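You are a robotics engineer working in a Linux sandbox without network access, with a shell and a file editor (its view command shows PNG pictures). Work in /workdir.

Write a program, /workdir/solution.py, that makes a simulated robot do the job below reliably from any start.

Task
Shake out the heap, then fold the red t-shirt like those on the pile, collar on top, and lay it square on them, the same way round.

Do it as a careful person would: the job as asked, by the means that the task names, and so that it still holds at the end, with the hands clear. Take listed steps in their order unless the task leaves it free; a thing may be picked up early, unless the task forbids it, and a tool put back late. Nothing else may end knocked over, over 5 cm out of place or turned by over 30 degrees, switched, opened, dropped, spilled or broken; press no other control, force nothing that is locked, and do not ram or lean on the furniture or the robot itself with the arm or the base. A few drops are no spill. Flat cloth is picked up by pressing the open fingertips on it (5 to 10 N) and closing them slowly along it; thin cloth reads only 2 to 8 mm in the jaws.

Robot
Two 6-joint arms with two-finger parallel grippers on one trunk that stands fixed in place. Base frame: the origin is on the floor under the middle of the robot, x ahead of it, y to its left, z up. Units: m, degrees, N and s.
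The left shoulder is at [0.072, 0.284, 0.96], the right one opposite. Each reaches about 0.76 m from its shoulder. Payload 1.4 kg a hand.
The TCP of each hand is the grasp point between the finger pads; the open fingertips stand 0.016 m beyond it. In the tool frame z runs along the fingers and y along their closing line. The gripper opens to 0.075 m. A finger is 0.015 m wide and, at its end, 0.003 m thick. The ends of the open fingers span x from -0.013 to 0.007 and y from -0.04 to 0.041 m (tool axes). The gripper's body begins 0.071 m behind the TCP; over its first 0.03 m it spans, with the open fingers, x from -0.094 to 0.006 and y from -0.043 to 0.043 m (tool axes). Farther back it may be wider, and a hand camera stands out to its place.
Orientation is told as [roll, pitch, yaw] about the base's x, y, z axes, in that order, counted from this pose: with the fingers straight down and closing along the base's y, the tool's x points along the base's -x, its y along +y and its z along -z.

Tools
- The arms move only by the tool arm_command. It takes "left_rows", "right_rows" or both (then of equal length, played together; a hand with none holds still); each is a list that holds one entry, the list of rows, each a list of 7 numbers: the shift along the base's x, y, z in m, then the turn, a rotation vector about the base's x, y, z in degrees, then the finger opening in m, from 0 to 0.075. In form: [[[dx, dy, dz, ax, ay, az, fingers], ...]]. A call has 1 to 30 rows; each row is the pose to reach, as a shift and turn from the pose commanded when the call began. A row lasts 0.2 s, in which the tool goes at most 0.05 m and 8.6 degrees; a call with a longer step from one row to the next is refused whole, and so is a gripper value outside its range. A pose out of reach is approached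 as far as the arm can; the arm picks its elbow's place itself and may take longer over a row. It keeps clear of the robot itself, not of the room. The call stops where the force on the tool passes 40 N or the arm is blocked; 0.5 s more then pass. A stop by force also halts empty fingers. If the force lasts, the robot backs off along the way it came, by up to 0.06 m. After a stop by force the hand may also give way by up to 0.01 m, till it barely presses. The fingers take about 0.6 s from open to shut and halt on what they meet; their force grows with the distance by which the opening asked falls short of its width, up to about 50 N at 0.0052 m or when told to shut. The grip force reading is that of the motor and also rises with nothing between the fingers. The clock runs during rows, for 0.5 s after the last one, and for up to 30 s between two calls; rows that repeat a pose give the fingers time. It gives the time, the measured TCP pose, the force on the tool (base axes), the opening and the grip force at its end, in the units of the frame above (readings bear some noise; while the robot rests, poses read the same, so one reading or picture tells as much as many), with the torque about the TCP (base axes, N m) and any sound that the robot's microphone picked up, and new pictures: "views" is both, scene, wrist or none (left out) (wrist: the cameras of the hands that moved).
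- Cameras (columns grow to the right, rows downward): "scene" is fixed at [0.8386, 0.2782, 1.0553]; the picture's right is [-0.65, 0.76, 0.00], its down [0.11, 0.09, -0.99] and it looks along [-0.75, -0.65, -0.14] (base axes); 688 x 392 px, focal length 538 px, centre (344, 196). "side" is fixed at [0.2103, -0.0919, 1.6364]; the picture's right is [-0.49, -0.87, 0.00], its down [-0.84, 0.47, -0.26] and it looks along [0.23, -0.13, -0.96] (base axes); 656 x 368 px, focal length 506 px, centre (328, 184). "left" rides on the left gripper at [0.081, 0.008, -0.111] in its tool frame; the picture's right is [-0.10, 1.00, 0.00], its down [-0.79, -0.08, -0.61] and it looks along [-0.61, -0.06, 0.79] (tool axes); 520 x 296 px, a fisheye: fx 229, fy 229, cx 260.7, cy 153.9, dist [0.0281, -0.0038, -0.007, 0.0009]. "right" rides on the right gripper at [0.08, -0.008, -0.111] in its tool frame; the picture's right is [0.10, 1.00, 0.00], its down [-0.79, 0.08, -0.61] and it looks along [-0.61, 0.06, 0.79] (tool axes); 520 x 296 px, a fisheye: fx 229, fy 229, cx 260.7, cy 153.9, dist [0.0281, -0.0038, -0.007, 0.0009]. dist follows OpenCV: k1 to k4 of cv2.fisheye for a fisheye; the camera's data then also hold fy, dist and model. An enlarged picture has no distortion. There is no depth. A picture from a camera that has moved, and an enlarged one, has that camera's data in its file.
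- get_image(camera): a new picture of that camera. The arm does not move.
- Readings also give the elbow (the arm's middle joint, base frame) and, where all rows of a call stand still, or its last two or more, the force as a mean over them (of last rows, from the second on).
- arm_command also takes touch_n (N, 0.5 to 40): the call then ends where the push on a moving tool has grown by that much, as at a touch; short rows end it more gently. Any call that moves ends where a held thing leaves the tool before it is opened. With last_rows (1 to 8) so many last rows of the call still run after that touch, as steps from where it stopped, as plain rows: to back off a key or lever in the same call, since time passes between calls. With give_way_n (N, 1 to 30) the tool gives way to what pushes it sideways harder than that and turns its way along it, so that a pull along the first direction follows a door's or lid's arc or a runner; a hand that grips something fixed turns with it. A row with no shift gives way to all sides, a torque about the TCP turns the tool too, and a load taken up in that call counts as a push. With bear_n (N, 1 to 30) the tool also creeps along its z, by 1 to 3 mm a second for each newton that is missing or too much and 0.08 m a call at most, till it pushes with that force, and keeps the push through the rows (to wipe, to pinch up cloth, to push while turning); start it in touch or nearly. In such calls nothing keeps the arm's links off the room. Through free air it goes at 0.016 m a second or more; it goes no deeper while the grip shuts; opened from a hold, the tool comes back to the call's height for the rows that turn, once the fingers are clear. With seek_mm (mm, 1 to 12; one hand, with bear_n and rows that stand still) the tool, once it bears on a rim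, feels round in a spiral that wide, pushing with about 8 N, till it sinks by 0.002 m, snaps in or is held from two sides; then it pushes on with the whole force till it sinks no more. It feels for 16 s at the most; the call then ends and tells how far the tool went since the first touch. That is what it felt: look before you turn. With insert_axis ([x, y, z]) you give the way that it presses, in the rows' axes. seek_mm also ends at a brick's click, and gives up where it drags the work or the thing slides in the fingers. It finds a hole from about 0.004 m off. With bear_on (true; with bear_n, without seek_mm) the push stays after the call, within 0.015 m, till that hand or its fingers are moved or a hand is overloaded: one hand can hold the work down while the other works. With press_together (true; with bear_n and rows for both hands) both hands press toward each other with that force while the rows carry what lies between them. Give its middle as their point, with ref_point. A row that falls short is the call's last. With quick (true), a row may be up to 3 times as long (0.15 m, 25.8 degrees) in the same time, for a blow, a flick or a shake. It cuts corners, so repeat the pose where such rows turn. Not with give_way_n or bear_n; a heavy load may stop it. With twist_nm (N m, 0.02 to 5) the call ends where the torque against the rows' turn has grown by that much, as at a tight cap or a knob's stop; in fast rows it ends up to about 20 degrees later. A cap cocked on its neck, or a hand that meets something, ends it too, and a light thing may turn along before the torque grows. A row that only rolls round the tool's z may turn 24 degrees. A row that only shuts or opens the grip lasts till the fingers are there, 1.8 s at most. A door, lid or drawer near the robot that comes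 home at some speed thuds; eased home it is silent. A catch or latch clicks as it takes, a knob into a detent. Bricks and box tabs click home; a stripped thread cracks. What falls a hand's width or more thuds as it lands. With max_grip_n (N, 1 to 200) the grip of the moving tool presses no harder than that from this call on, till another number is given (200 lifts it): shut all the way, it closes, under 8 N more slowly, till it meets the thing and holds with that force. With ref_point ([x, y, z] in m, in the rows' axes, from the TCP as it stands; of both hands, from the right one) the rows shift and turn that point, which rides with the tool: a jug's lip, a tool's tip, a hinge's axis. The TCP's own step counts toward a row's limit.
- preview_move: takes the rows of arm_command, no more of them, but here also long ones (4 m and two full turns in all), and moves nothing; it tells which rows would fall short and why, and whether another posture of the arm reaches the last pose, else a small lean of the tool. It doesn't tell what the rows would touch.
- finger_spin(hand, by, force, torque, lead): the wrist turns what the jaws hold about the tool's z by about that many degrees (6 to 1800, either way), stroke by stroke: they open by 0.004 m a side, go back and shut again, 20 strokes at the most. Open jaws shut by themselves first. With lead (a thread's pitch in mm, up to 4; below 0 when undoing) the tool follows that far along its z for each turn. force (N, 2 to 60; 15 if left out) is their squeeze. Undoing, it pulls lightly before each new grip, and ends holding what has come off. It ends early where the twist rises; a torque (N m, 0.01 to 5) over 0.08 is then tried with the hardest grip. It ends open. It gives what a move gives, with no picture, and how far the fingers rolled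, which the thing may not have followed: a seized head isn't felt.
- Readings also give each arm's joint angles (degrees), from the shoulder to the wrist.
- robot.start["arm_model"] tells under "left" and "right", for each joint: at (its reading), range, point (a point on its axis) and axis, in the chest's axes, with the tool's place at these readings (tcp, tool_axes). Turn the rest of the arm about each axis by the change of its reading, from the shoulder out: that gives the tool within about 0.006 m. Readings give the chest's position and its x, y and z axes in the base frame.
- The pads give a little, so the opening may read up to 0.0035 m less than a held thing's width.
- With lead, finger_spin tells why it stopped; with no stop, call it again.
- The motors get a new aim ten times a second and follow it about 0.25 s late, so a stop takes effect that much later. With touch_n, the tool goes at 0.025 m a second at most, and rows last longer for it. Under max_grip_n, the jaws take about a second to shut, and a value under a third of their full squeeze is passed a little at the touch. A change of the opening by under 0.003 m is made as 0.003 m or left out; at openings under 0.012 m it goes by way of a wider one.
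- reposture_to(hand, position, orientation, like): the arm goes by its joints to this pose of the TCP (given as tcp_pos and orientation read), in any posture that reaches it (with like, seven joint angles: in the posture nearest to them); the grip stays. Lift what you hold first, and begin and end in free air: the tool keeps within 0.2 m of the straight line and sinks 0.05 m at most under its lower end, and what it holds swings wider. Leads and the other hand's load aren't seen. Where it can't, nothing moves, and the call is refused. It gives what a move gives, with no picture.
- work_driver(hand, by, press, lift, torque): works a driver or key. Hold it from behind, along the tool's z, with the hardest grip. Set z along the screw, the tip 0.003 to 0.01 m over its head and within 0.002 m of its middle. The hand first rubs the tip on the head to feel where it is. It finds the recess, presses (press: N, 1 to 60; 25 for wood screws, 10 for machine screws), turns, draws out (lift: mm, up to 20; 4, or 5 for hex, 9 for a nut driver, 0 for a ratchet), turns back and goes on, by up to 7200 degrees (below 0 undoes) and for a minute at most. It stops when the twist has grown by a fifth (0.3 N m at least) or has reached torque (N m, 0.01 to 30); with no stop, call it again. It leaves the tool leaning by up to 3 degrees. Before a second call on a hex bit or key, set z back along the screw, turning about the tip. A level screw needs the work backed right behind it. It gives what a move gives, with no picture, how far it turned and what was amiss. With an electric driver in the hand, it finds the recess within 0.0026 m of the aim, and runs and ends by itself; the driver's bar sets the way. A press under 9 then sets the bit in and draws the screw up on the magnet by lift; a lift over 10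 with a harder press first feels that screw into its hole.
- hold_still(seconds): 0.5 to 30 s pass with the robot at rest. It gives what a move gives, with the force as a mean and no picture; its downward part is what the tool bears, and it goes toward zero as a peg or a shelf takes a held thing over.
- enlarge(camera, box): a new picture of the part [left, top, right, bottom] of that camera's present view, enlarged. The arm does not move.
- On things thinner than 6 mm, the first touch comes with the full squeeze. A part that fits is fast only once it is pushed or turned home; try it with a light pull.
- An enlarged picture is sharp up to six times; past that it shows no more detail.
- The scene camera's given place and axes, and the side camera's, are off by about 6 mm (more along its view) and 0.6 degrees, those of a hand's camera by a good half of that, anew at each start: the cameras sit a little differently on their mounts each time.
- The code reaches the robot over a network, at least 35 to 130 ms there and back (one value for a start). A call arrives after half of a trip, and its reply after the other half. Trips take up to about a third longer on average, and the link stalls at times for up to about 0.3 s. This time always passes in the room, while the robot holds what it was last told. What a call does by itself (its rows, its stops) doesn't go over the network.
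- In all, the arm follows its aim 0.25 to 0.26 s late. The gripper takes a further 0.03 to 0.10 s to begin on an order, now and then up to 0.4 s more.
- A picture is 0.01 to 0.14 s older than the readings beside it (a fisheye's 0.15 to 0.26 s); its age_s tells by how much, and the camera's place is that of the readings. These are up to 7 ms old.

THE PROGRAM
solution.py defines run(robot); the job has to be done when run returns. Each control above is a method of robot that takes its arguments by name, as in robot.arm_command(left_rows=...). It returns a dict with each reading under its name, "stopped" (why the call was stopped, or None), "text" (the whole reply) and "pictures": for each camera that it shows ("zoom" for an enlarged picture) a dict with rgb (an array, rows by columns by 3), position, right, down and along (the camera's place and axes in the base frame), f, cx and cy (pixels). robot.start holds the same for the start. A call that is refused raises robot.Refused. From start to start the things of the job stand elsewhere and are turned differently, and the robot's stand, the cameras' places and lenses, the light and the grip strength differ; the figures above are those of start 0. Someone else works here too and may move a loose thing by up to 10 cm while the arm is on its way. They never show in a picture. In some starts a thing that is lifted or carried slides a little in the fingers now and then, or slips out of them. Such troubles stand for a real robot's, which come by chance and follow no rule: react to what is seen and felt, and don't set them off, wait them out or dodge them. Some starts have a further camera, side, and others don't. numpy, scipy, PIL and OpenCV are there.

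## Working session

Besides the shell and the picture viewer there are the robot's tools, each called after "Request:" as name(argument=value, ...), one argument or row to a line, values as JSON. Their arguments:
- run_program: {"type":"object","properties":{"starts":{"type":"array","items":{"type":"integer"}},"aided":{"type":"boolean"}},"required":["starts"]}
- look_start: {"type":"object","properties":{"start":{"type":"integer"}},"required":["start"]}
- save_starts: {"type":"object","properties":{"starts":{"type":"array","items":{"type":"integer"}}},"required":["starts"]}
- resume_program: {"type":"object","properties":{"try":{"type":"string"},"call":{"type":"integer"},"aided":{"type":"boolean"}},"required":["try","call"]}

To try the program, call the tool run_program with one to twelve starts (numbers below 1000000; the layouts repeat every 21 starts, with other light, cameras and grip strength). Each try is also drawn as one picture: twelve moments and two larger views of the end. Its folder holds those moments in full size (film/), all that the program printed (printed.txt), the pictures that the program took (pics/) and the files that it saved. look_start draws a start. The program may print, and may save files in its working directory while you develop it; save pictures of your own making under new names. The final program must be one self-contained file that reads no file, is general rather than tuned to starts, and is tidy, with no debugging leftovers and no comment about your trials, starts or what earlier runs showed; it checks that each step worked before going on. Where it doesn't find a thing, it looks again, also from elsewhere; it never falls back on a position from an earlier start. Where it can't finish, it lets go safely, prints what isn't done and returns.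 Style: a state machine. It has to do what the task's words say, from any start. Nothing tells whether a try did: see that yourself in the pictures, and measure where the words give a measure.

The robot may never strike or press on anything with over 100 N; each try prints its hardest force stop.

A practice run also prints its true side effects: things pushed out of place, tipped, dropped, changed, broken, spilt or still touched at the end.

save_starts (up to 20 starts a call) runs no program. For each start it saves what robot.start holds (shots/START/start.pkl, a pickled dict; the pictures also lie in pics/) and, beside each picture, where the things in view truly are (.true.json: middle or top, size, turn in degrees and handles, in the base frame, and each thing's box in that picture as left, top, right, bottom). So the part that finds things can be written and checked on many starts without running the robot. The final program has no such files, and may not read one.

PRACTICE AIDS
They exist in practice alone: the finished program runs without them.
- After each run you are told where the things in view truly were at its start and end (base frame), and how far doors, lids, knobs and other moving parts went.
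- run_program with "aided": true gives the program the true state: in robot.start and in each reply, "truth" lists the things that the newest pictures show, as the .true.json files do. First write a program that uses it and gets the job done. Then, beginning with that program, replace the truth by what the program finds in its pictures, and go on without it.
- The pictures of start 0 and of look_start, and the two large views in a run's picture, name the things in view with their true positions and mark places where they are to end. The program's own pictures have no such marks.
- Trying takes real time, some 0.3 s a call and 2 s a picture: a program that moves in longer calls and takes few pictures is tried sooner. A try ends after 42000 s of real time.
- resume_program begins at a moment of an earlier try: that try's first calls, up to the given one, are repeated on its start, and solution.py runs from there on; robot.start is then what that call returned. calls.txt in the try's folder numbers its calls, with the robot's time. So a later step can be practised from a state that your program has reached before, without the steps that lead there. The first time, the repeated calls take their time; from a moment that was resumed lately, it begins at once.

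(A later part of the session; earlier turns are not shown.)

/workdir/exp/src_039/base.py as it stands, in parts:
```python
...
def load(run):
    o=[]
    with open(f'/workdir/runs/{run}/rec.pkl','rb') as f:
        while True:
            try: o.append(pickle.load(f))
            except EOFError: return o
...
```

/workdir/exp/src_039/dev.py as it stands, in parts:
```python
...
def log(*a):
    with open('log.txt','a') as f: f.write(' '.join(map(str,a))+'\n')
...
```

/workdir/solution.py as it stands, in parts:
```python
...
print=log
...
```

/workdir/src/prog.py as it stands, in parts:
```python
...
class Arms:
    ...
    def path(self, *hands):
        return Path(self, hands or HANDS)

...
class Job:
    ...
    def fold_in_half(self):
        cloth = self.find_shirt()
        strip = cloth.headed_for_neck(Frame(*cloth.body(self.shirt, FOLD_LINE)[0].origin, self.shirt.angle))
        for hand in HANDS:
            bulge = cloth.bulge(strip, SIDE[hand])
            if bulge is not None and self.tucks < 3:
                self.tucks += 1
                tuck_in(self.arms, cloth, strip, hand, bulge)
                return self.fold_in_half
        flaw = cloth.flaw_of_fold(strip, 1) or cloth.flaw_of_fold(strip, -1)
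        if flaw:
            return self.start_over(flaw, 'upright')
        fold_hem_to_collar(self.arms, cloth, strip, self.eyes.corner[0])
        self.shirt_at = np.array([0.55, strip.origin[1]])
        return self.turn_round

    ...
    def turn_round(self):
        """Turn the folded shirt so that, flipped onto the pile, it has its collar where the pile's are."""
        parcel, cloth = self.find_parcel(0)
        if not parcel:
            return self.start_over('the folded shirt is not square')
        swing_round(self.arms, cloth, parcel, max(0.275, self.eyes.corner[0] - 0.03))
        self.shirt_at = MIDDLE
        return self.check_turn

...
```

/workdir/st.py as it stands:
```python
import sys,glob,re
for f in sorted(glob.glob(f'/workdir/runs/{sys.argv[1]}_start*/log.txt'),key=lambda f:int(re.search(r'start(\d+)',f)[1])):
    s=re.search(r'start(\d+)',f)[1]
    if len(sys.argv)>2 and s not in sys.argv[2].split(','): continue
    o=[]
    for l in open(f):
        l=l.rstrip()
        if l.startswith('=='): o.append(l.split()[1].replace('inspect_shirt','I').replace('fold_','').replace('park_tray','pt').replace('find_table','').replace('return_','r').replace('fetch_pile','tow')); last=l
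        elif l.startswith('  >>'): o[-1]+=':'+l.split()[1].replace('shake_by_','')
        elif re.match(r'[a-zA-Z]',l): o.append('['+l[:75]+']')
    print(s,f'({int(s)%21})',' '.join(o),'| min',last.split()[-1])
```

Request:
run_program(
  starts=[231,235,236,237,238,242,244,248,249,250,251,266],
)

```text
start 231: the program ran to its end; ended at 556 s after 166 calls; force stops 0; side effects: none; picture: runs/039_start231/film.png
truly, at the start (base frame, m): red t-shirt middle [0.406, -0.313, 0.774], its own corners (two of the hem, then the upper outer ends) [[0.34, -0.314, 0.742], [0.387, -0.317, 0.742], [0.435, -0.407, 0.741], [0.357, -0.241, 0.741]], the middle of its top edge [0.479, -0.313, 0.747], 19% lying open; folded yellow t-shirt middle [0.468, -0.65, 0.771], turned -88.0 degrees; folded blue t-shirt middle [0.468, -0.658, 0.75], turned -90.0 degrees; cardboard flat middle [0.591, 0.096, 0.767], turned -113.0 degrees
truly, at the end (base frame, m): red t-shirt middle [0.561, 0.031, 0.747], its own corners (two of the hem, then the upper outer ends) [[0.68, -0.188, 0.747], [0.433, -0.188, 0.742], [0.476, 0.129, 0.741], [0.583, 0.129, 0.749]], the middle of its top edge [0.581, 0.212, 0.742], 77% lying open; cardboard flat middle [0.787, -0.366, 0.767], turned -177.0 degrees

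start 235: the program ran to its end; ended at 509 s after 140 calls; force stops 0; side effects: none; picture: runs/039_start235/film.png
truly, at the start (base frame, m): red t-shirt middle [0.456, -0.313, 0.774], its own corners (two of the hem, then the upper outer ends) [[0.39, -0.314, 0.742], [0.437, -0.317, 0.742], [0.485, -0.407, 0.741], [0.407, -0.24, 0.741]], the middle of its top edge [0.529, -0.313, 0.747], 19% lying open
truly, at the end (base frame, m): red t-shirt middle [0.544, -0.792, 0.794], its own corners (two of the hem, then the upper outer ends) [[0.614, -0.723, 0.821], [0.661, -0.81, 0.808], [0.542, -0.818, 0.79], [0.556, -0.784, 0.788]], the middle of its top edge [0.627, -0.763, 0.8], 28% lying open

start 236: the program ran to its end; ended at 451 s after 128 calls; force stops 0; side effects: none; picture: runs/039_start236/film.png
truly, at the start (base frame, m): red t-shirt middle [0.406, -0.313, 0.774], its own corners (two of the hem, then the upper outer ends) [[0.34, -0.314, 0.742], [0.387, -0.317, 0.742], [0.435, -0.407, 0.741], [0.357, -0.241, 0.741]], the middle of its top edge [0.479, -0.313, 0.747], 19% lying open; cardboard flat middle [0.61, 0.062, 0.767], turned -76.0 degrees
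truly, at the end (base frame, m): red t-shirt middle [0.485, -0.794, 0.799], its own corners (two of the hem, then the upper outer ends) [[0.524, -0.756, 0.803], [0.591, -0.768, 0.789], [0.481, -0.771, 0.802], [0.5, -0.777, 0.806]], the middle of its top edge [0.572, -0.732, 0.783], 26% lying open

start 237: the program ran to its end; ended at 528 s after 151 calls; force stops 0; side effects: none; picture: runs/039_start237/film.png
truly, at the start (base frame, m): red t-shirt middle [0.406, -0.363, 0.774], its own corners (two of the hem, then the upper outer ends) [[0.34, -0.364, 0.742], [0.387, -0.367, 0.742], [0.435, -0.457, 0.741], [0.357, -0.291, 0.741]], the middle of its top edge [0.479, -0.363, 0.747], 19% lying open; cardboard flat middle [0.51, 0.041, 0.767], turned -60.0 degrees
truly, at the end (base frame, m): red t-shirt middle [0.551, 0.047, 0.747], its own corners (two of the hem, then the upper outer ends) [[0.322, 0.103, 0.742], [0.392, -0.15, 0.742], [0.663, -0.114, 0.752], [0.576, 0.143, 0.747]], the middle of its top edge [0.63, 0.124, 0.747], 71% lying open; cardboard flat middle [0.783, -0.366, 0.767], turned -176.0 degrees

start 238: the program ran to its end; ended at 492 s after 138 calls; force stops 0; side effects: none; picture: runs/039_start238/film.png
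truly, at the start (base frame, m): red t-shirt middle [0.306, -0.363, 0.774], its own corners (two of the hem, then the upper outer ends) [[0.24, -0.364, 0.742], [0.287, -0.367, 0.742], [0.335, -0.457, 0.741], [0.257, -0.291, 0.741]], the middle of its top edge [0.379, -0.363, 0.747], 19% lying open; cardboard flat middle [0.421, 0.017, 0.767], turned -108.0 degrees
truly, at the end (base frame, m): red t-shirt middle [0.452, -0.749, 0.795], its own corners (two of the hem, then the upper outer ends) [[0.54, -0.772, 0.792], [0.545, -0.796, 0.798], [0.479, -0.809, 0.795], [0.45, -0.714, 0.791]], the middle of its top edge [0.542, -0.783, 0.814], 27% lying open

start 242: the program ran to its end; ended at 456 s after 126 calls; force stops 0; side effects: none; picture: runs/039_start242/film.png
truly, at the start (base frame, m): red t-shirt middle [0.406, -0.313, 0.774], its own corners (two of the hem, then the upper outer ends) [[0.34, -0.314, 0.742], [0.387, -0.317, 0.742], [0.435, -0.407, 0.741], [0.357, -0.24, 0.741]], the middle of its top edge [0.479, -0.313, 0.747], 19% lying open; cardboard flat middle [0.533, 0.119, 0.767], turned -116.0 degrees
truly, at the end (base frame, m): red t-shirt middle [0.658, -0.716, 0.795], its own corners (two of the hem, then the upper outer ends) [[0.748, -0.719, 0.791], [0.763, -0.751, 0.792], [0.65, -0.673, 0.795], [0.669, -0.718, 0.791]], the middle of its top edge [0.756, -0.698, 0.794], 27% lying open

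start 244: the program ran to its end; ended at 479 s after 136 calls; force stops 0; side effects: none; picture: runs/039_start244/film.png
truly, at the start (base frame, m): red t-shirt middle [0.356, -0.263, 0.774], its own corners (two of the hem, then the upper outer ends) [[0.29, -0.264, 0.742], [0.337, -0.267, 0.742], [0.385, -0.357, 0.741], [0.307, -0.19, 0.741]], the middle of its top edge [0.429, -0.263, 0.747], 19% lying open; cardboard flat middle [0.487, 0.104, 0.767], turned -97.0 degrees
truly, at the end (base frame, m): red t-shirt middle [0.579, -0.636, 0.794], its own corners (two of the hem, then the upper outer ends) [[0.643, -0.561, 0.797], [0.698, -0.634, 0.792], [0.587, -0.625, 0.795], [0.587, -0.602, 0.801]], the middle of its top edge [0.673, -0.61, 0.788], 28% lying open

start 248: the program ran to its end; ended at 528 s after 159 calls; force stops 0; side effects: none; picture: runs/039_start248/film.png
truly, at the start (base frame, m): red t-shirt middle [0.356, -0.363, 0.774], its own corners (two of the hem, then the upper outer ends) [[0.29, -0.364, 0.742], [0.337, -0.367, 0.742], [0.385, -0.457, 0.741], [0.307, -0.291, 0.741]], the middle of its top edge [0.429, -0.363, 0.747], 19% lying open; cardboard flat middle [0.545, 0.054, 0.767], turned -77.0 degrees; folded yellow t-shirt middle [0.42, -0.726, 0.771], turned -98.0 degrees
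truly, at the end (base frame, m): red t-shirt middle [0.435, 0.111, 0.766], its own corners (two of the hem, then the upper outer ends) [[0.378, 0.174, 0.751], [0.426, 0.046, 0.741], [0.449, 0.128, 0.741], [0.426, 0.143, 0.764]], the middle of its top edge [0.418, 0.191, 0.742], 20% lying open

start 249: the program ran to its end; ended at 535 s after 165 calls; force stops 0; side effects: none; picture: runs/039_start249/film.png
truly, at the start (base frame, m): red t-shirt middle [0.506, -0.263, 0.774], its own corners (two of the hem, then the upper outer ends) [[0.44, -0.264, 0.742], [0.487, -0.267, 0.742], [0.535, -0.357, 0.741], [0.457, -0.191, 0.741]], the middle of its top edge [0.579, -0.263, 0.747], 19% lying open
truly, at the end (base frame, m): red t-shirt middle [0.639, -0.033, 0.753], its own corners (two of the hem, then the upper outer ends) [[0.535, -0.145, 0.742], [0.513, 0.033, 0.742], [0.622, 0.015, 0.749], [0.482, -0.102, 0.749]], the middle of its top edge [0.64, 0.102, 0.742], 39% lying open; cardboard flat middle [0.777, -0.372, 0.767], turned -176.0 degrees

start 250: the program ran to its end; ended at 462 s after 131 calls; force stops 0; side effects: none; picture: runs/039_start250/film.png
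truly, at the start (base frame, m): red t-shirt middle [0.356, -0.313, 0.774], its own corners (two of the hem, then the upper outer ends) [[0.29, -0.314, 0.742], [0.337, -0.317, 0.742], [0.385, -0.407, 0.741], [0.307, -0.241, 0.741]], the middle of its top edge [0.429, -0.313, 0.747], 19% lying open; cardboard flat middle [0.466, 0.052, 0.767], turned -65.0 degrees
truly, at the end (base frame, m): red t-shirt middle [0.521, -0.746, 0.797], its own corners (two of the hem, then the upper outer ends) [[0.626, -0.703, 0.803], [0.627, -0.735, 0.795], [0.548, -0.774, 0.792], [0.514, -0.755, 0.786]], the middle of its top edge [0.603, -0.734, 0.792], 25% lying open

start 251: the program ran to its end; ended at 453 s after 126 calls; force stops 0; side effects: none; picture: runs/039_start251/film.png
truly, at the start (base frame, m): red t-shirt middle [0.406, -0.313, 0.774], its own corners (two of the hem, then the upper outer ends) [[0.34, -0.314, 0.742], [0.387, -0.317, 0.742], [0.435, -0.407, 0.741], [0.357, -0.24, 0.741]], the middle of its top edge [0.479, -0.313, 0.747], 19% lying open; cardboard flat middle [0.589, 0.086, 0.767], turned -87.0 degrees
truly, at the end (base frame, m): red t-shirt middle [0.604, -0.748, 0.795], its own corners (two of the hem, then the upper outer ends) [[0.73, -0.743, 0.79], [0.701, -0.816, 0.804], [0.596, -0.772, 0.79], [0.605, -0.766, 0.788]], the middle of its top edge [0.686, -0.76, 0.796], 27% lying open

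start 266: the program ran to its end; ended at 384 s after 105 calls; force stops 0; side effects: none; picture: runs/039_start266/film.png
truly, at the start (base frame, m): red t-shirt middle [0.294, -0.377, 0.774], its own corners (two of the hem, then the upper outer ends) [[0.36, -0.376, 0.742], [0.313, -0.373, 0.742], [0.265, -0.283, 0.741], [0.343, -0.45, 0.741]], the middle of its top edge [0.221, -0.377, 0.747], 19% lying open; cardboard flat middle [0.484, -0.008, 0.767], turned -91.0 degrees
truly, at the end (base frame, m): red t-shirt middle [0.449, -0.726, 0.796], its own corners (two of the hem, then the upper outer ends) [[0.556, -0.693, 0.795], [0.55, -0.741, 0.796], [0.446, -0.779, 0.8], [0.442, -0.782, 0.791]], the middle of its top edge [0.547, -0.754, 0.796], 24% lying open
```

```bash
cd /workdir; python3 st.py 039 | sed -e 's/\[inspect_shirt: /[/g' -e 's/ check_turn//; s/turn_round/swing/g' | cut -c1-520; python3 /tmp/r3.py 039:231,039:235,039:236,039:237,039:238,039:242,039:244,039:248,039:249,039:250,039:251,039:266 5 | cut -c1-150
```

```text
231 (0)  pt pt I:ends I:hem I:turn_over I:ends I:hem I:hem I left right in_half swing tow tow tow stack check_stack take_off:move_to_middle take_off [starting over: the shirt did not lie square on the pile] rpile rpile rpile rpile I:ends I:ends I | min 148
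235 (4)  pt pt pt I:ends I:hem I:turn_over I:ends I:hem I left right in_half swing tow tow tow tow stack check_stack rpile rpile rpile rpile rtray rtray rtray finish [The shirt lies folded on the pile.] | min 132
236 (5)  pt pt I:ends I:hem I:turn_over I:ends I:hem I left right in_half swing tow tow tow stack check_stack rpile rpile rpile rpile rtray rtray finish [The shirt lies folded on the pile.] | min 123
237 (6)  pt pt I:ends I:hem I:turn_over I:ends I left right in_half swing tow tow tow tow stack [stack: stopped in row 4 (right hand): the held thing left the tool; the com] stack check_stack take_off:move_to_middle take_off [starting over: the shirt did not lie square on the pile] rpile rpile rpile rpile I:ends I:ends I | min 151
238 (7)  pt pt I:ends I:hem I:turn_over I:ends I:ends I left right in_half in_half swing tow tow tow stack [stack: stopped in row 4 (right hand): the held thing left the tool; the com] stack check_stack rpile rpile rpile rpile rtray rtray finish [The shirt lies folded on the pile.] | min 137
242 (11)  pt pt I:ends I:hem I:turn_over I:ends I left right in_half swing tow tow tow tow stack check_stack rpile rpile rpile rpile rtray rtray finish [The shirt lies folded on the pile.] | min 124
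244 (13)  pt pt I:ends I:hem I:turn_over I:ends I:ends I left right in_half swing tow tow tow stack check_stack rpile rpile rpile rpile rtray rtray rtray finish [The shirt lies folded on the pile.] | min 129
248 (17)  pt pt I:ends I:hem I:turn_over I:ends I:ends I:hem I left right in_half swing tow tow tow stack check_stack take_off:move_to_middle take_off [starting over: the shirt did not lie square on the pile] rpile rpile rpile rpile I:ends [left hand out of reach, approached as far as the arm can: ro] I:ends [left hand out of reach, approached as far as the arm can: ro] I | min 148
249 (18)  pt pt pt I:ends I:hem I:turn_over I:ends I:hem I:ends I:hem I:ends I:hem I:ends I:hem I:hem I left right in_half swing [starting over: the folded shirt is not square] I:ends I | min 155
250 (19)  pt pt I:ends I:hem I:turn_over I:ends I:hem I left right in_half swing tow tow tow stack check_stack rpile rpile rpile rpile rtray rtray finish [The shirt lies folded on the pile.] | min 128
251 (20)  pt pt I:ends I:hem I:turn_over I:ends I left right in_half swing tow tow tow tow stack check_stack rpile rpile rpile rpile rtray rtray rtray finish [The shirt lies folded on the pile.] | min 118
266 (14)  pt pt I:ends I:hem I left right in_half swing tow tow tow stack [stack: stopped in row 4 (left hand): the held thing left the tool; the comm] stack check_stack rpile rpile rpile rpile rtray rtray finish [The shirt lies folded on the pile.] | min 109
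231 size [0.202 0.177] off [-0.001  0.011] turn 1 corners 0.015 out 0.020 cut [ -3. -11. -22. -12.] own 0.006  zoom 1 neckline 5.0 v -0.034
235 size [0.2 0.2] off [ 0.001 -0.003] turn 2 corners 0.027 out 0.026 cut [ -7.  -3. -31.  -7.] own 0.014  zoom 1 neckline 6.2 v -0.006
236 size [0.198 0.178] off [-0.015 -0.015] turn 7 corners 0.033 out 0.031 cut [ -8.  -6.  -6. -19.] own 0.010  zoom 1 neckline 5.4 v 0.004
237 size [0.207 0.191] off [ 0.004 -0.007] turn -1 corners 0.023 out 0.025 cut [ -6. -10. -19. -11.] own 0.007  zoom 1 neckline 3.9 v 0.004
238 size [0.203 0.19 ] off [ 0.001 -0.002] turn -0 corners 0.013 out 0.015 cut [ -6.  -7. -26.  -7.] own 0.007  zoom 1 neckline 4.8 v -0.020
242 size [0.196 0.193] off [ 0.004 -0.012] turn -2 corners 0.027 out 0.029 cut [ -7.  -5. -23. -11.] own 0.009  zoom 1 neckline 5.9 v 0.002
244 size [0.202 0.197] off [ 0.015 -0.   ] turn 0 corners 0.017 out 0.024 cut [ -7. -13.  -7.  -6.] own 0.007  zoom 1 neckline 6.3 v -0.002
248 size [0.206 0.193] off [0.009 0.002] turn -0 corners 0.014 out 0.018 cut [ -6. -11. -16.  -9.] own 0.004  zoom 1 neckline 3.5 v -0.010
250 size [0.205 0.168] off [ 0.008 -0.002] turn 2 corners 0.014 out 0.014 cut [ -8.  -9. -15.  -1.] own 0.004  zoom 1 neckline 8.2 v -0.004
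251 size [0.204 0.185] off [ 0.016 -0.006] turn -2 corners 0.023 out 0.018 cut [ -8. -12.  -8.  -8.] own 0.004  zoom 1 neckline 4.9 v 0.000
266 size [0.196 0.17 ] off [-0.009 -0.001] turn 3 corners 0.016 out 0.008 cut [ -4.  -7. -25. -10.] own 0.007  zoom 1 neckline 5.3 v -0.010
```

View /workdir/view/a.jpg

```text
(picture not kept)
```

```bash
cd /workdir; ls runs/039_start2*/rec.pkl | wc -l; du -m runs/039_start231/rec.pkl; ls /tmp/*.py | wc -l; for s in 231 235 236 237 238 242 244 248 249 250 251 266; do echo "== $s"; grep -E 'neckline|lay_on opening|behind|> swing_round|> lay_on_pile' runs/039_start$s/log.txt | sed -e 's/Frame([^)]*)//' | cut -c1-150; done
```

```text
12
60	runs/039_start231/rec.pkl
116
== 231
    neckline . .  0.746 -> (11.656945, 0.000)
    neckline . .  0.746 -> (3.9673793, -0.006)
    neckline . .  0.746 -> (4.475662, 0.014)
  > swing_round . . Box([0.529 0.009 0.224] [0.207 0.176]) 0.275
    neckline . .  0.782 -> (10.676633, 0.006)
    neckline . .  0.782 -> (2.7806728, -0.006)
  > lay_on_pile . . Box([   0.481    0.013 -171.708] [0.217 0.177]) Box([ 0.415 -0.224  4.288] [0.202 0.171])
    behind left  red 0.00 seen 1.00 False
    behind right  red 0.00 seen 1.00 False
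    lay_on opening 0.071 length 0.217 hanging 0.158 aside -0.008 {'left': array([ 0.009, -0.002]), 'right': array([ 0.009, -0.002])}
    neckline . .  0.796 0.060 -> (4.9285316, -0.034)
== 235
    neckline . .  0.746 -> (11.288427, -0.004)
    neckline . .  0.746 -> (3.8366933, 0.006)
  > swing_round . . Box([ 0.528 -0.011 -3.506] [0.189 0.202]) 0.311
    neckline . .  0.782 -> (10.172708, 0.014)
    neckline . .  0.782 -> (2.6471152, -0.014)
  > lay_on_pile . . Box([  0.506   0.01  178.644] [0.198 0.196]) Box([ 0.418 -0.224  2.716] [0.203 0.161])
    behind left  red 0.00 seen 1.00 False
    behind right  red 0.00 seen 1.00 False
    lay_on opening 0.060 length 0.198 hanging 0.150 aside -0.005 {'left': array([ 0.008, -0.003]), 'right': array([ 0.008, -0.003])}
    neckline . .  0.796 0.060 -> (5.261772, -0.006)
== 236
    neckline . .  0.746 -> (10.518194, -0.002)
    neckline . .  0.746 -> (3.8908465, 0.008)
  > swing_round . . Box([ 0.53  -0.006  0.088] [0.206 0.184]) 0.275
    neckline . .  0.782 -> (9.669914, 0.012)
    neckline . .  0.782 -> (2.3265562, 0.002)
  > lay_on_pile . . Box([  0.479   0.014 178.186] [0.215 0.182]) Box([ 0.421 -0.221  6.441] [0.207 0.163])
    behind left  red 0.00 seen 1.00 False
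    behind right  red 0.00 seen 1.00 False
    lay_on opening 0.067 length 0.215 hanging 0.158 aside 0.002 {'left': array([-0.001, -0.002]), 'right': array([-0.001, -0.002])}
    neckline . .  0.796 0.060 -> (5.1361356, 0.004)
== 237
    neckline . .  0.746 -> (10.615119, -0.004)
    neckline . .  0.746 -> (3.5130668, 0.012)
  > swing_round . . Box([ 0.524 -0.009 -1.239] [0.198 0.195]) 0.275
    neckline . .  0.782 -> (11.01061, 0.012)
    neckline . .  0.782 -> (2.9514334, -0.014)
  > lay_on_pile . . Box([  0.472   0.028 170.138] [0.205 0.189]) Box([ 0.422 -0.217  3.346] [0.201 0.161])
  > lay_on_pile . . Box([  0.471   0.028 168.791] [0.199 0.187]) Box([ 0.422 -0.217  3.346] [0.201 0.161])
    behind left  red 0.00 seen 1.00 False
    behind right  red 0.00 seen 0.99 False
    lay_on opening 0.060 length 0.199 hanging 0.144 aside -0.001 {'left': array([-0.   , -0.001]), 'right': array([-0.   , -0.001])}
    neckline . .  0.796 0.060 -> (4.193403, 0.034)
== 238
    neckline . .  0.746 -> (10.548713, 0.002)
    neckline . .  0.746 -> (4.1386733, 0.000)
    neckline . .  0.746 -> (3.9699872, 0.002)
  > swing_round . . Box([ 0.546 -0.014  4.274] [0.207 0.188]) 0.275
    neckline . .  0.782 -> (10.324116, 0.008)
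    neckline . .  0.782 -> (3.4685614, -0.008)
  > lay_on_pile . . Box([  0.475   0.011 179.75 ] [0.216 0.183]) Box([ 0.419 -0.222  7.061] [0.202 0.17 ])
  > lay_on_pile . . Box([   0.473    0.011 -179.14 ] [0.211 0.182]) Box([ 0.419 -0.222  7.061] [0.202 0.17 ])
    behind left  red 0.00 seen 1.00 False
    behind right  red 0.00 seen 1.00 False
    lay_on opening 0.060 length 0.211 hanging 0.152 aside -0.006 {'left': array([ 0.001, -0.001]), 'right': array([ 0.001, -0.001])}
    neckline . .  0.796 0.060 -> (4.7446256, -0.020)
== 242
    neckline . .  0.746 -> (10.729166, -0.002)
    neckline . .  0.746 -> (4.20422, -0.008)
  > swing_round . . Box([ 0.533 -0.02   1.565] [0.21 0.2 ]) 0.275
    neckline . .  0.782 -> (10.314739, 0.010)
    neckline . .  0.782 -> (2.807099, -0.012)
  > lay_on_pile . . Box([  0.482   0.004 179.892] [0.217 0.197]) Box([ 0.418 -0.231  4.3  ] [0.21 0.17])
    behind left  red 0.00 seen 1.00 False
    behind right  red 0.00 seen 1.00 False
    lay_on opening 0.070 length 0.217 hanging 0.157 aside 0.007 {'left': array([-0.001,  0.   ]), 'right': array([-0.001,  0.   ])}
    neckline . .  0.796 0.060 -> (5.597157, 0.002)
== 244
    neckline . .  0.746 -> (10.315266, 0.002)
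    neckline . .  0.746 -> (4.5136395, -0.010)
    neckline . .  0.746 -> (4.088621, -0.012)
  > swing_round . . Box([ 0.532 -0.013 -8.432] [0.202 0.186]) 0.275
    neckline . .  0.782 -> (11.133677, 0.010)
    neckline . .  0.782 -> (3.1379397, -0.012)
  > lay_on_pile . . Box([   0.483    0.008 -179.615] [0.209 0.193]) Box([ 0.42  -0.218  5.93 ] [0.199 0.167])
    behind left  red 0.00 seen 1.00 False
    behind right  red 0.00 seen 1.00 False
    lay_on opening 0.060 length 0.209 hanging 0.161 aside -0.007 {'left': array([-0.,  0.]), 'right': array([-0.,  0.])}
    neckline . .  0.796 0.060 -> (6.576919, -0.008)
== 248
    neckline . .  0.746 -> (9.126931, 0.004)
    neckline . .  0.746 -> (3.2894373, -0.004)
    neckline . .  0.746 -> (4.34111, 0.014)
  > swing_round . . Box([ 0.527  0.009 -2.777] [0.2  0.19]) 0.275
    neckline . .  0.782 -> (9.78825, 0.006)
    neckline . .  0.782 -> (3.0497513, -0.010)
  > lay_on_pile . . Box([   0.488   -0.006 -174.989] [0.204 0.184]) Box([ 0.419 -0.239  4.128] [0.204 0.169])
    behind left  red 0.01 seen 1.00 False
    behind right  red 0.00 seen 1.00 False
    lay_on opening 0.060 length 0.204 hanging 0.158 aside -0.006 {'left': array([-0.001, -0.001]), 'right': array([-0.001, -0.001])}
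    neckline . .  0.796 0.060 -> (3.837293, -0.004)
== 249
    neckline . .  0.746 -> (10.64285, -0.004)
    neckline . .  0.746 -> (3.9423988, 0.008)
    neckline . .  0.746 -> (3.624182, -0.010)
== 250
    neckline . .  0.746 -> (10.908029, 0.006)
    neckline . .  0.746 -> (4.7680907, 0.000)
    neckline . .  0.746 -> (4.1933565, 0.004)
  > swing_round . . Box([0.524 0.021 5.051] [0.197 0.165]) 0.275
    neckline . .  0.782 -> (11.453632, 0.010)
    neckline . .  0.782 -> (2.617354, -0.008)
  > lay_on_pile . . Box([  0.478   0.022 178.616] [0.204 0.166]) Box([ 0.423 -0.224  6.247] [0.199 0.164])
    behind left  red 0.00 seen 1.00 False
    behind right  red 0.00 seen 1.00 False
    lay_on opening 0.060 length 0.204 hanging 0.154 aside -0.002 {'left': array([-0.   ,  0.001]), 'right': array([-0.   ,  0.001])}
    neckline . .  0.796 0.060 -> (7.7707715, -0.004)
== 251
    neckline . .  0.746 -> (11.659516, 0.000)
    neckline . .  0.746 -> (3.5523882, 0.014)
  > swing_round . . Box([ 0.543  0.027 14.724] [0.203 0.194]) 0.275
    neckline . .  0.782 -> (11.040468, 0.006)
    neckline . .  0.782 -> (2.807087, -0.008)
  > lay_on_pile . . Box([  0.479   0.028 166.613] [0.204 0.188]) Box([ 0.418 -0.226  3.445] [0.21  0.172])
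    behind left  red 0.00 seen 1.00 False
    behind right  red 0.00 seen 1.00 False
    lay_on opening 0.060 length 0.204 hanging 0.158 aside 0.009 {'left': array([-0.001,  0.001]), 'right': array([-0.001,  0.001])}
    neckline . .  0.796 0.060 -> (4.923273, 0.000)
== 266
    neckline . .  0.746 -> (4.660468, -0.012)
  > swing_round . . Box([ 0.524 -0.004 -1.613] [0.209 0.162]) 0.275
    neckline . .  0.782 -> (10.474501, 0.006)
    neckline . .  0.782 -> (3.24683, -0.008)
  > lay_on_pile . . Box([  0.47    0.015 179.4  ] [0.214 0.172]) Box([ 0.419 -0.225  4.488] [0.201 0.171])
  > lay_on_pile . . Box([  0.47    0.013 177.796] [0.209 0.171]) Box([ 0.419 -0.225  4.488] [0.201 0.171])
    behind left  red 0.00 seen 1.00 False
    behind right  red 0.00 seen 1.00 False
    lay_on opening 0.060 length 0.209 hanging 0.155 aside -0.011 {'left': array([ 0.002, -0.001]), 'right': array([ 0.002, -0.001])}
    neckline . .  0.796 0.060 -> (5.424875, -0.008)
```

```bash
cd /workdir; ls runs/039_start235/ runs/039_start235/film | tr '\n' ' '; python3 - <<'E'
import sys; sys.path.insert(0,'/workdir')
from tops import *
import glob
for R in sorted(glob.glob('runs/034_start*/rec.pkl'))[:3]:
    L=load(R.split('/')[1]); T={}
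    for n,_,_,r in L:
        for t in r.get('truth',[]): T[t['name']]=t
    for k,t in T.items(): print({a:b for a,b in t.items() if a not in('box','boxes')})
    break
for s in(237,238,266,):
    t=open(f'runs/039_start{s}/log.txt').read().split('\n'); i=next(i for i,l in enumerate(t) if l.startswith('stack:')); print('\n'.join(l[:260] for l in t[i-2:i+3]))
E
```

```text
runs/039_start235/: calls.txt film film.png log.txt pics printed.txt rec.pkl solution.py  runs/039_start235/film: 00_0s.png 01_36s.png 02_75s.png 03_105s.png 04_137s.png 05_183s.png 06_269s.png 07_299s.png 08_323s.png 09_393s.png 10_442s.png 11_509s.png {'name': 'red t-shirt', 'centre': [0.461, -0.651, 0.789], 'corners': [[0.603, -0.745, 0.78], [0.576, -0.575, 0.766], [0.376, -0.555, 0.807], [0.374, -0.767, 0.782]], 'top_z': 0.831, 'own_corners': [[0.508, -0.561, 0.75], [0.475, -0.775, 0.742], [0.547, -0.697, 0.783], [0.506, -0.58, 0.784]], 'lies_open': 0.36, 'neck': [0.602, -0.628, 0.776]}
{'name': 'folded yellow t-shirt', 'centre': [0.478, -0.67, 0.771], 'size': [0.189, 0.229, 0.021], 'yaw': -96.0, 'tilt': 0, 'foot_top_z': [0.761, 0.782]}
{'name': 'folded blue t-shirt', 'centre': [0.474, -0.668, 0.75], 'size': [0.189, 0.229, 0.021], 'yaw': -98.0, 'tilt': 0, 'foot_top_z': [0.738, 0.762]}
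{'name': 'cardboard flat', 'centre': [0.603, 0.086, 0.767], 'size': [0.26, 0.2, 0.055], 'yaw': -115.0, 'tilt': 0, 'foot_top_z': [0.74, 0.795]}
#99 t346.1 55s | l [0.403 0.119 0.758] F[-4  3 10] w59.9 g0 | r [ 0.376 -0.021  0.762] F[-1  1  8] w60.1 g0 
#100 t353.4 345s | l [0.406 0.114 0.757] F[0 0 0] w14.4 g1 | r [ 0.388 -0.015  0.765] F[ 0 -1  1] w12.7 g3 stopped in row 4 (right hand): the held thing left the tool; the commanded pose is now the measured one stopped in row 4 (right hand): the held thing lef
stack: stopped in row 4 (right hand): the held thing left the tool; the commanded pose is now the measured one
#101 t355.4 83s | l [0.402 0.151 0.852] F[-2 -1 -2] w30.4 g0 | r [ 0.368 -0.036  0.864] F[ 0  0 -1] w29.6 g0 
== stack call 101 t 355 min 106
#107 t378.8 59s | l [0.399 0.069 0.767] F[-1  2  9] w69.7 g0 | r [ 0.395 -0.061  0.764] F[-4 -2  5] w69.1 g0 
#108 t382.3 140s | l [0.408 0.063 0.772] F[0 0 1] w13.2 g2 | r [ 0.406 -0.055  0.768] F[0 0 0] w13.0 g4 stopped in row 4 (right hand): the held thing left the tool; the commanded pose is now the measured one stopped in row 4 (right hand): the held thing left t
stack: stopped in row 4 (right hand): the held thing left the tool; the commanded pose is now the measured one
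#109 t384.3 58s | l [0.395 0.098 0.863] F[-1 -1 -2] w30.1 g0 | r [ 0.393 -0.075  0.869] F[ 0  0 -2] w29.9 g0 
== stack call 109 t 384 min 116
#74 t271.1 55s | l [0.395 0.071 0.77 ] F[-3  3  8] w65.1 g0 | r [ 0.385 -0.062  0.763] F[-2 -2  6] w65.1 g0 
#75 t274.0 125s | l [0.407 0.063 0.781] F[1 1 1] w12.7 g6 | r [ 0.387 -0.059  0.76 ] F[-1  0  0] w14.9 g0 stopped in row 4 (left hand): the held thing left the tool; the commanded pose is now the measured one stopped in row 4 (left hand): the held thing left t
stack: stopped in row 4 (left hand): the held thing left the tool; the commanded pose is now the measured one
#76 t276.0 64s | l [0.39  0.1   0.868] F[-2  0 -2] w29.5 g0 | r [ 0.378 -0.078  0.864] F[ 0  1 -2] w29.8 g0 
== stack call 76 t 276 min 81
```

```bash
cd /workdir; wc -l src/*.py; ls runs | tail -15; ls /tmp/*.py | wc -l
```

```text
   194 src/base.py
    42 src/dev.py
    91 src/e_common.py
    91 src/harness.py
   189 src/p1_geom.py
   141 src/p2_arms.py
   270 src/p3_cam.py
   114 src/p4_things.py
   200 src/p5_shirt.py
   346 src/p6_moves.py
   202 src/p7_slide.py
   397 src/p8_job.py
  1859 src/prog.py
    42 src/x33.py
  4178 total
038_start245
038_start246
038_start254
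039_start231
039_start235
039_start236
039_start237
039_start238
039_start242
039_start244
039_start248
039_start249
039_start250
039_start251
039_start266
116
```

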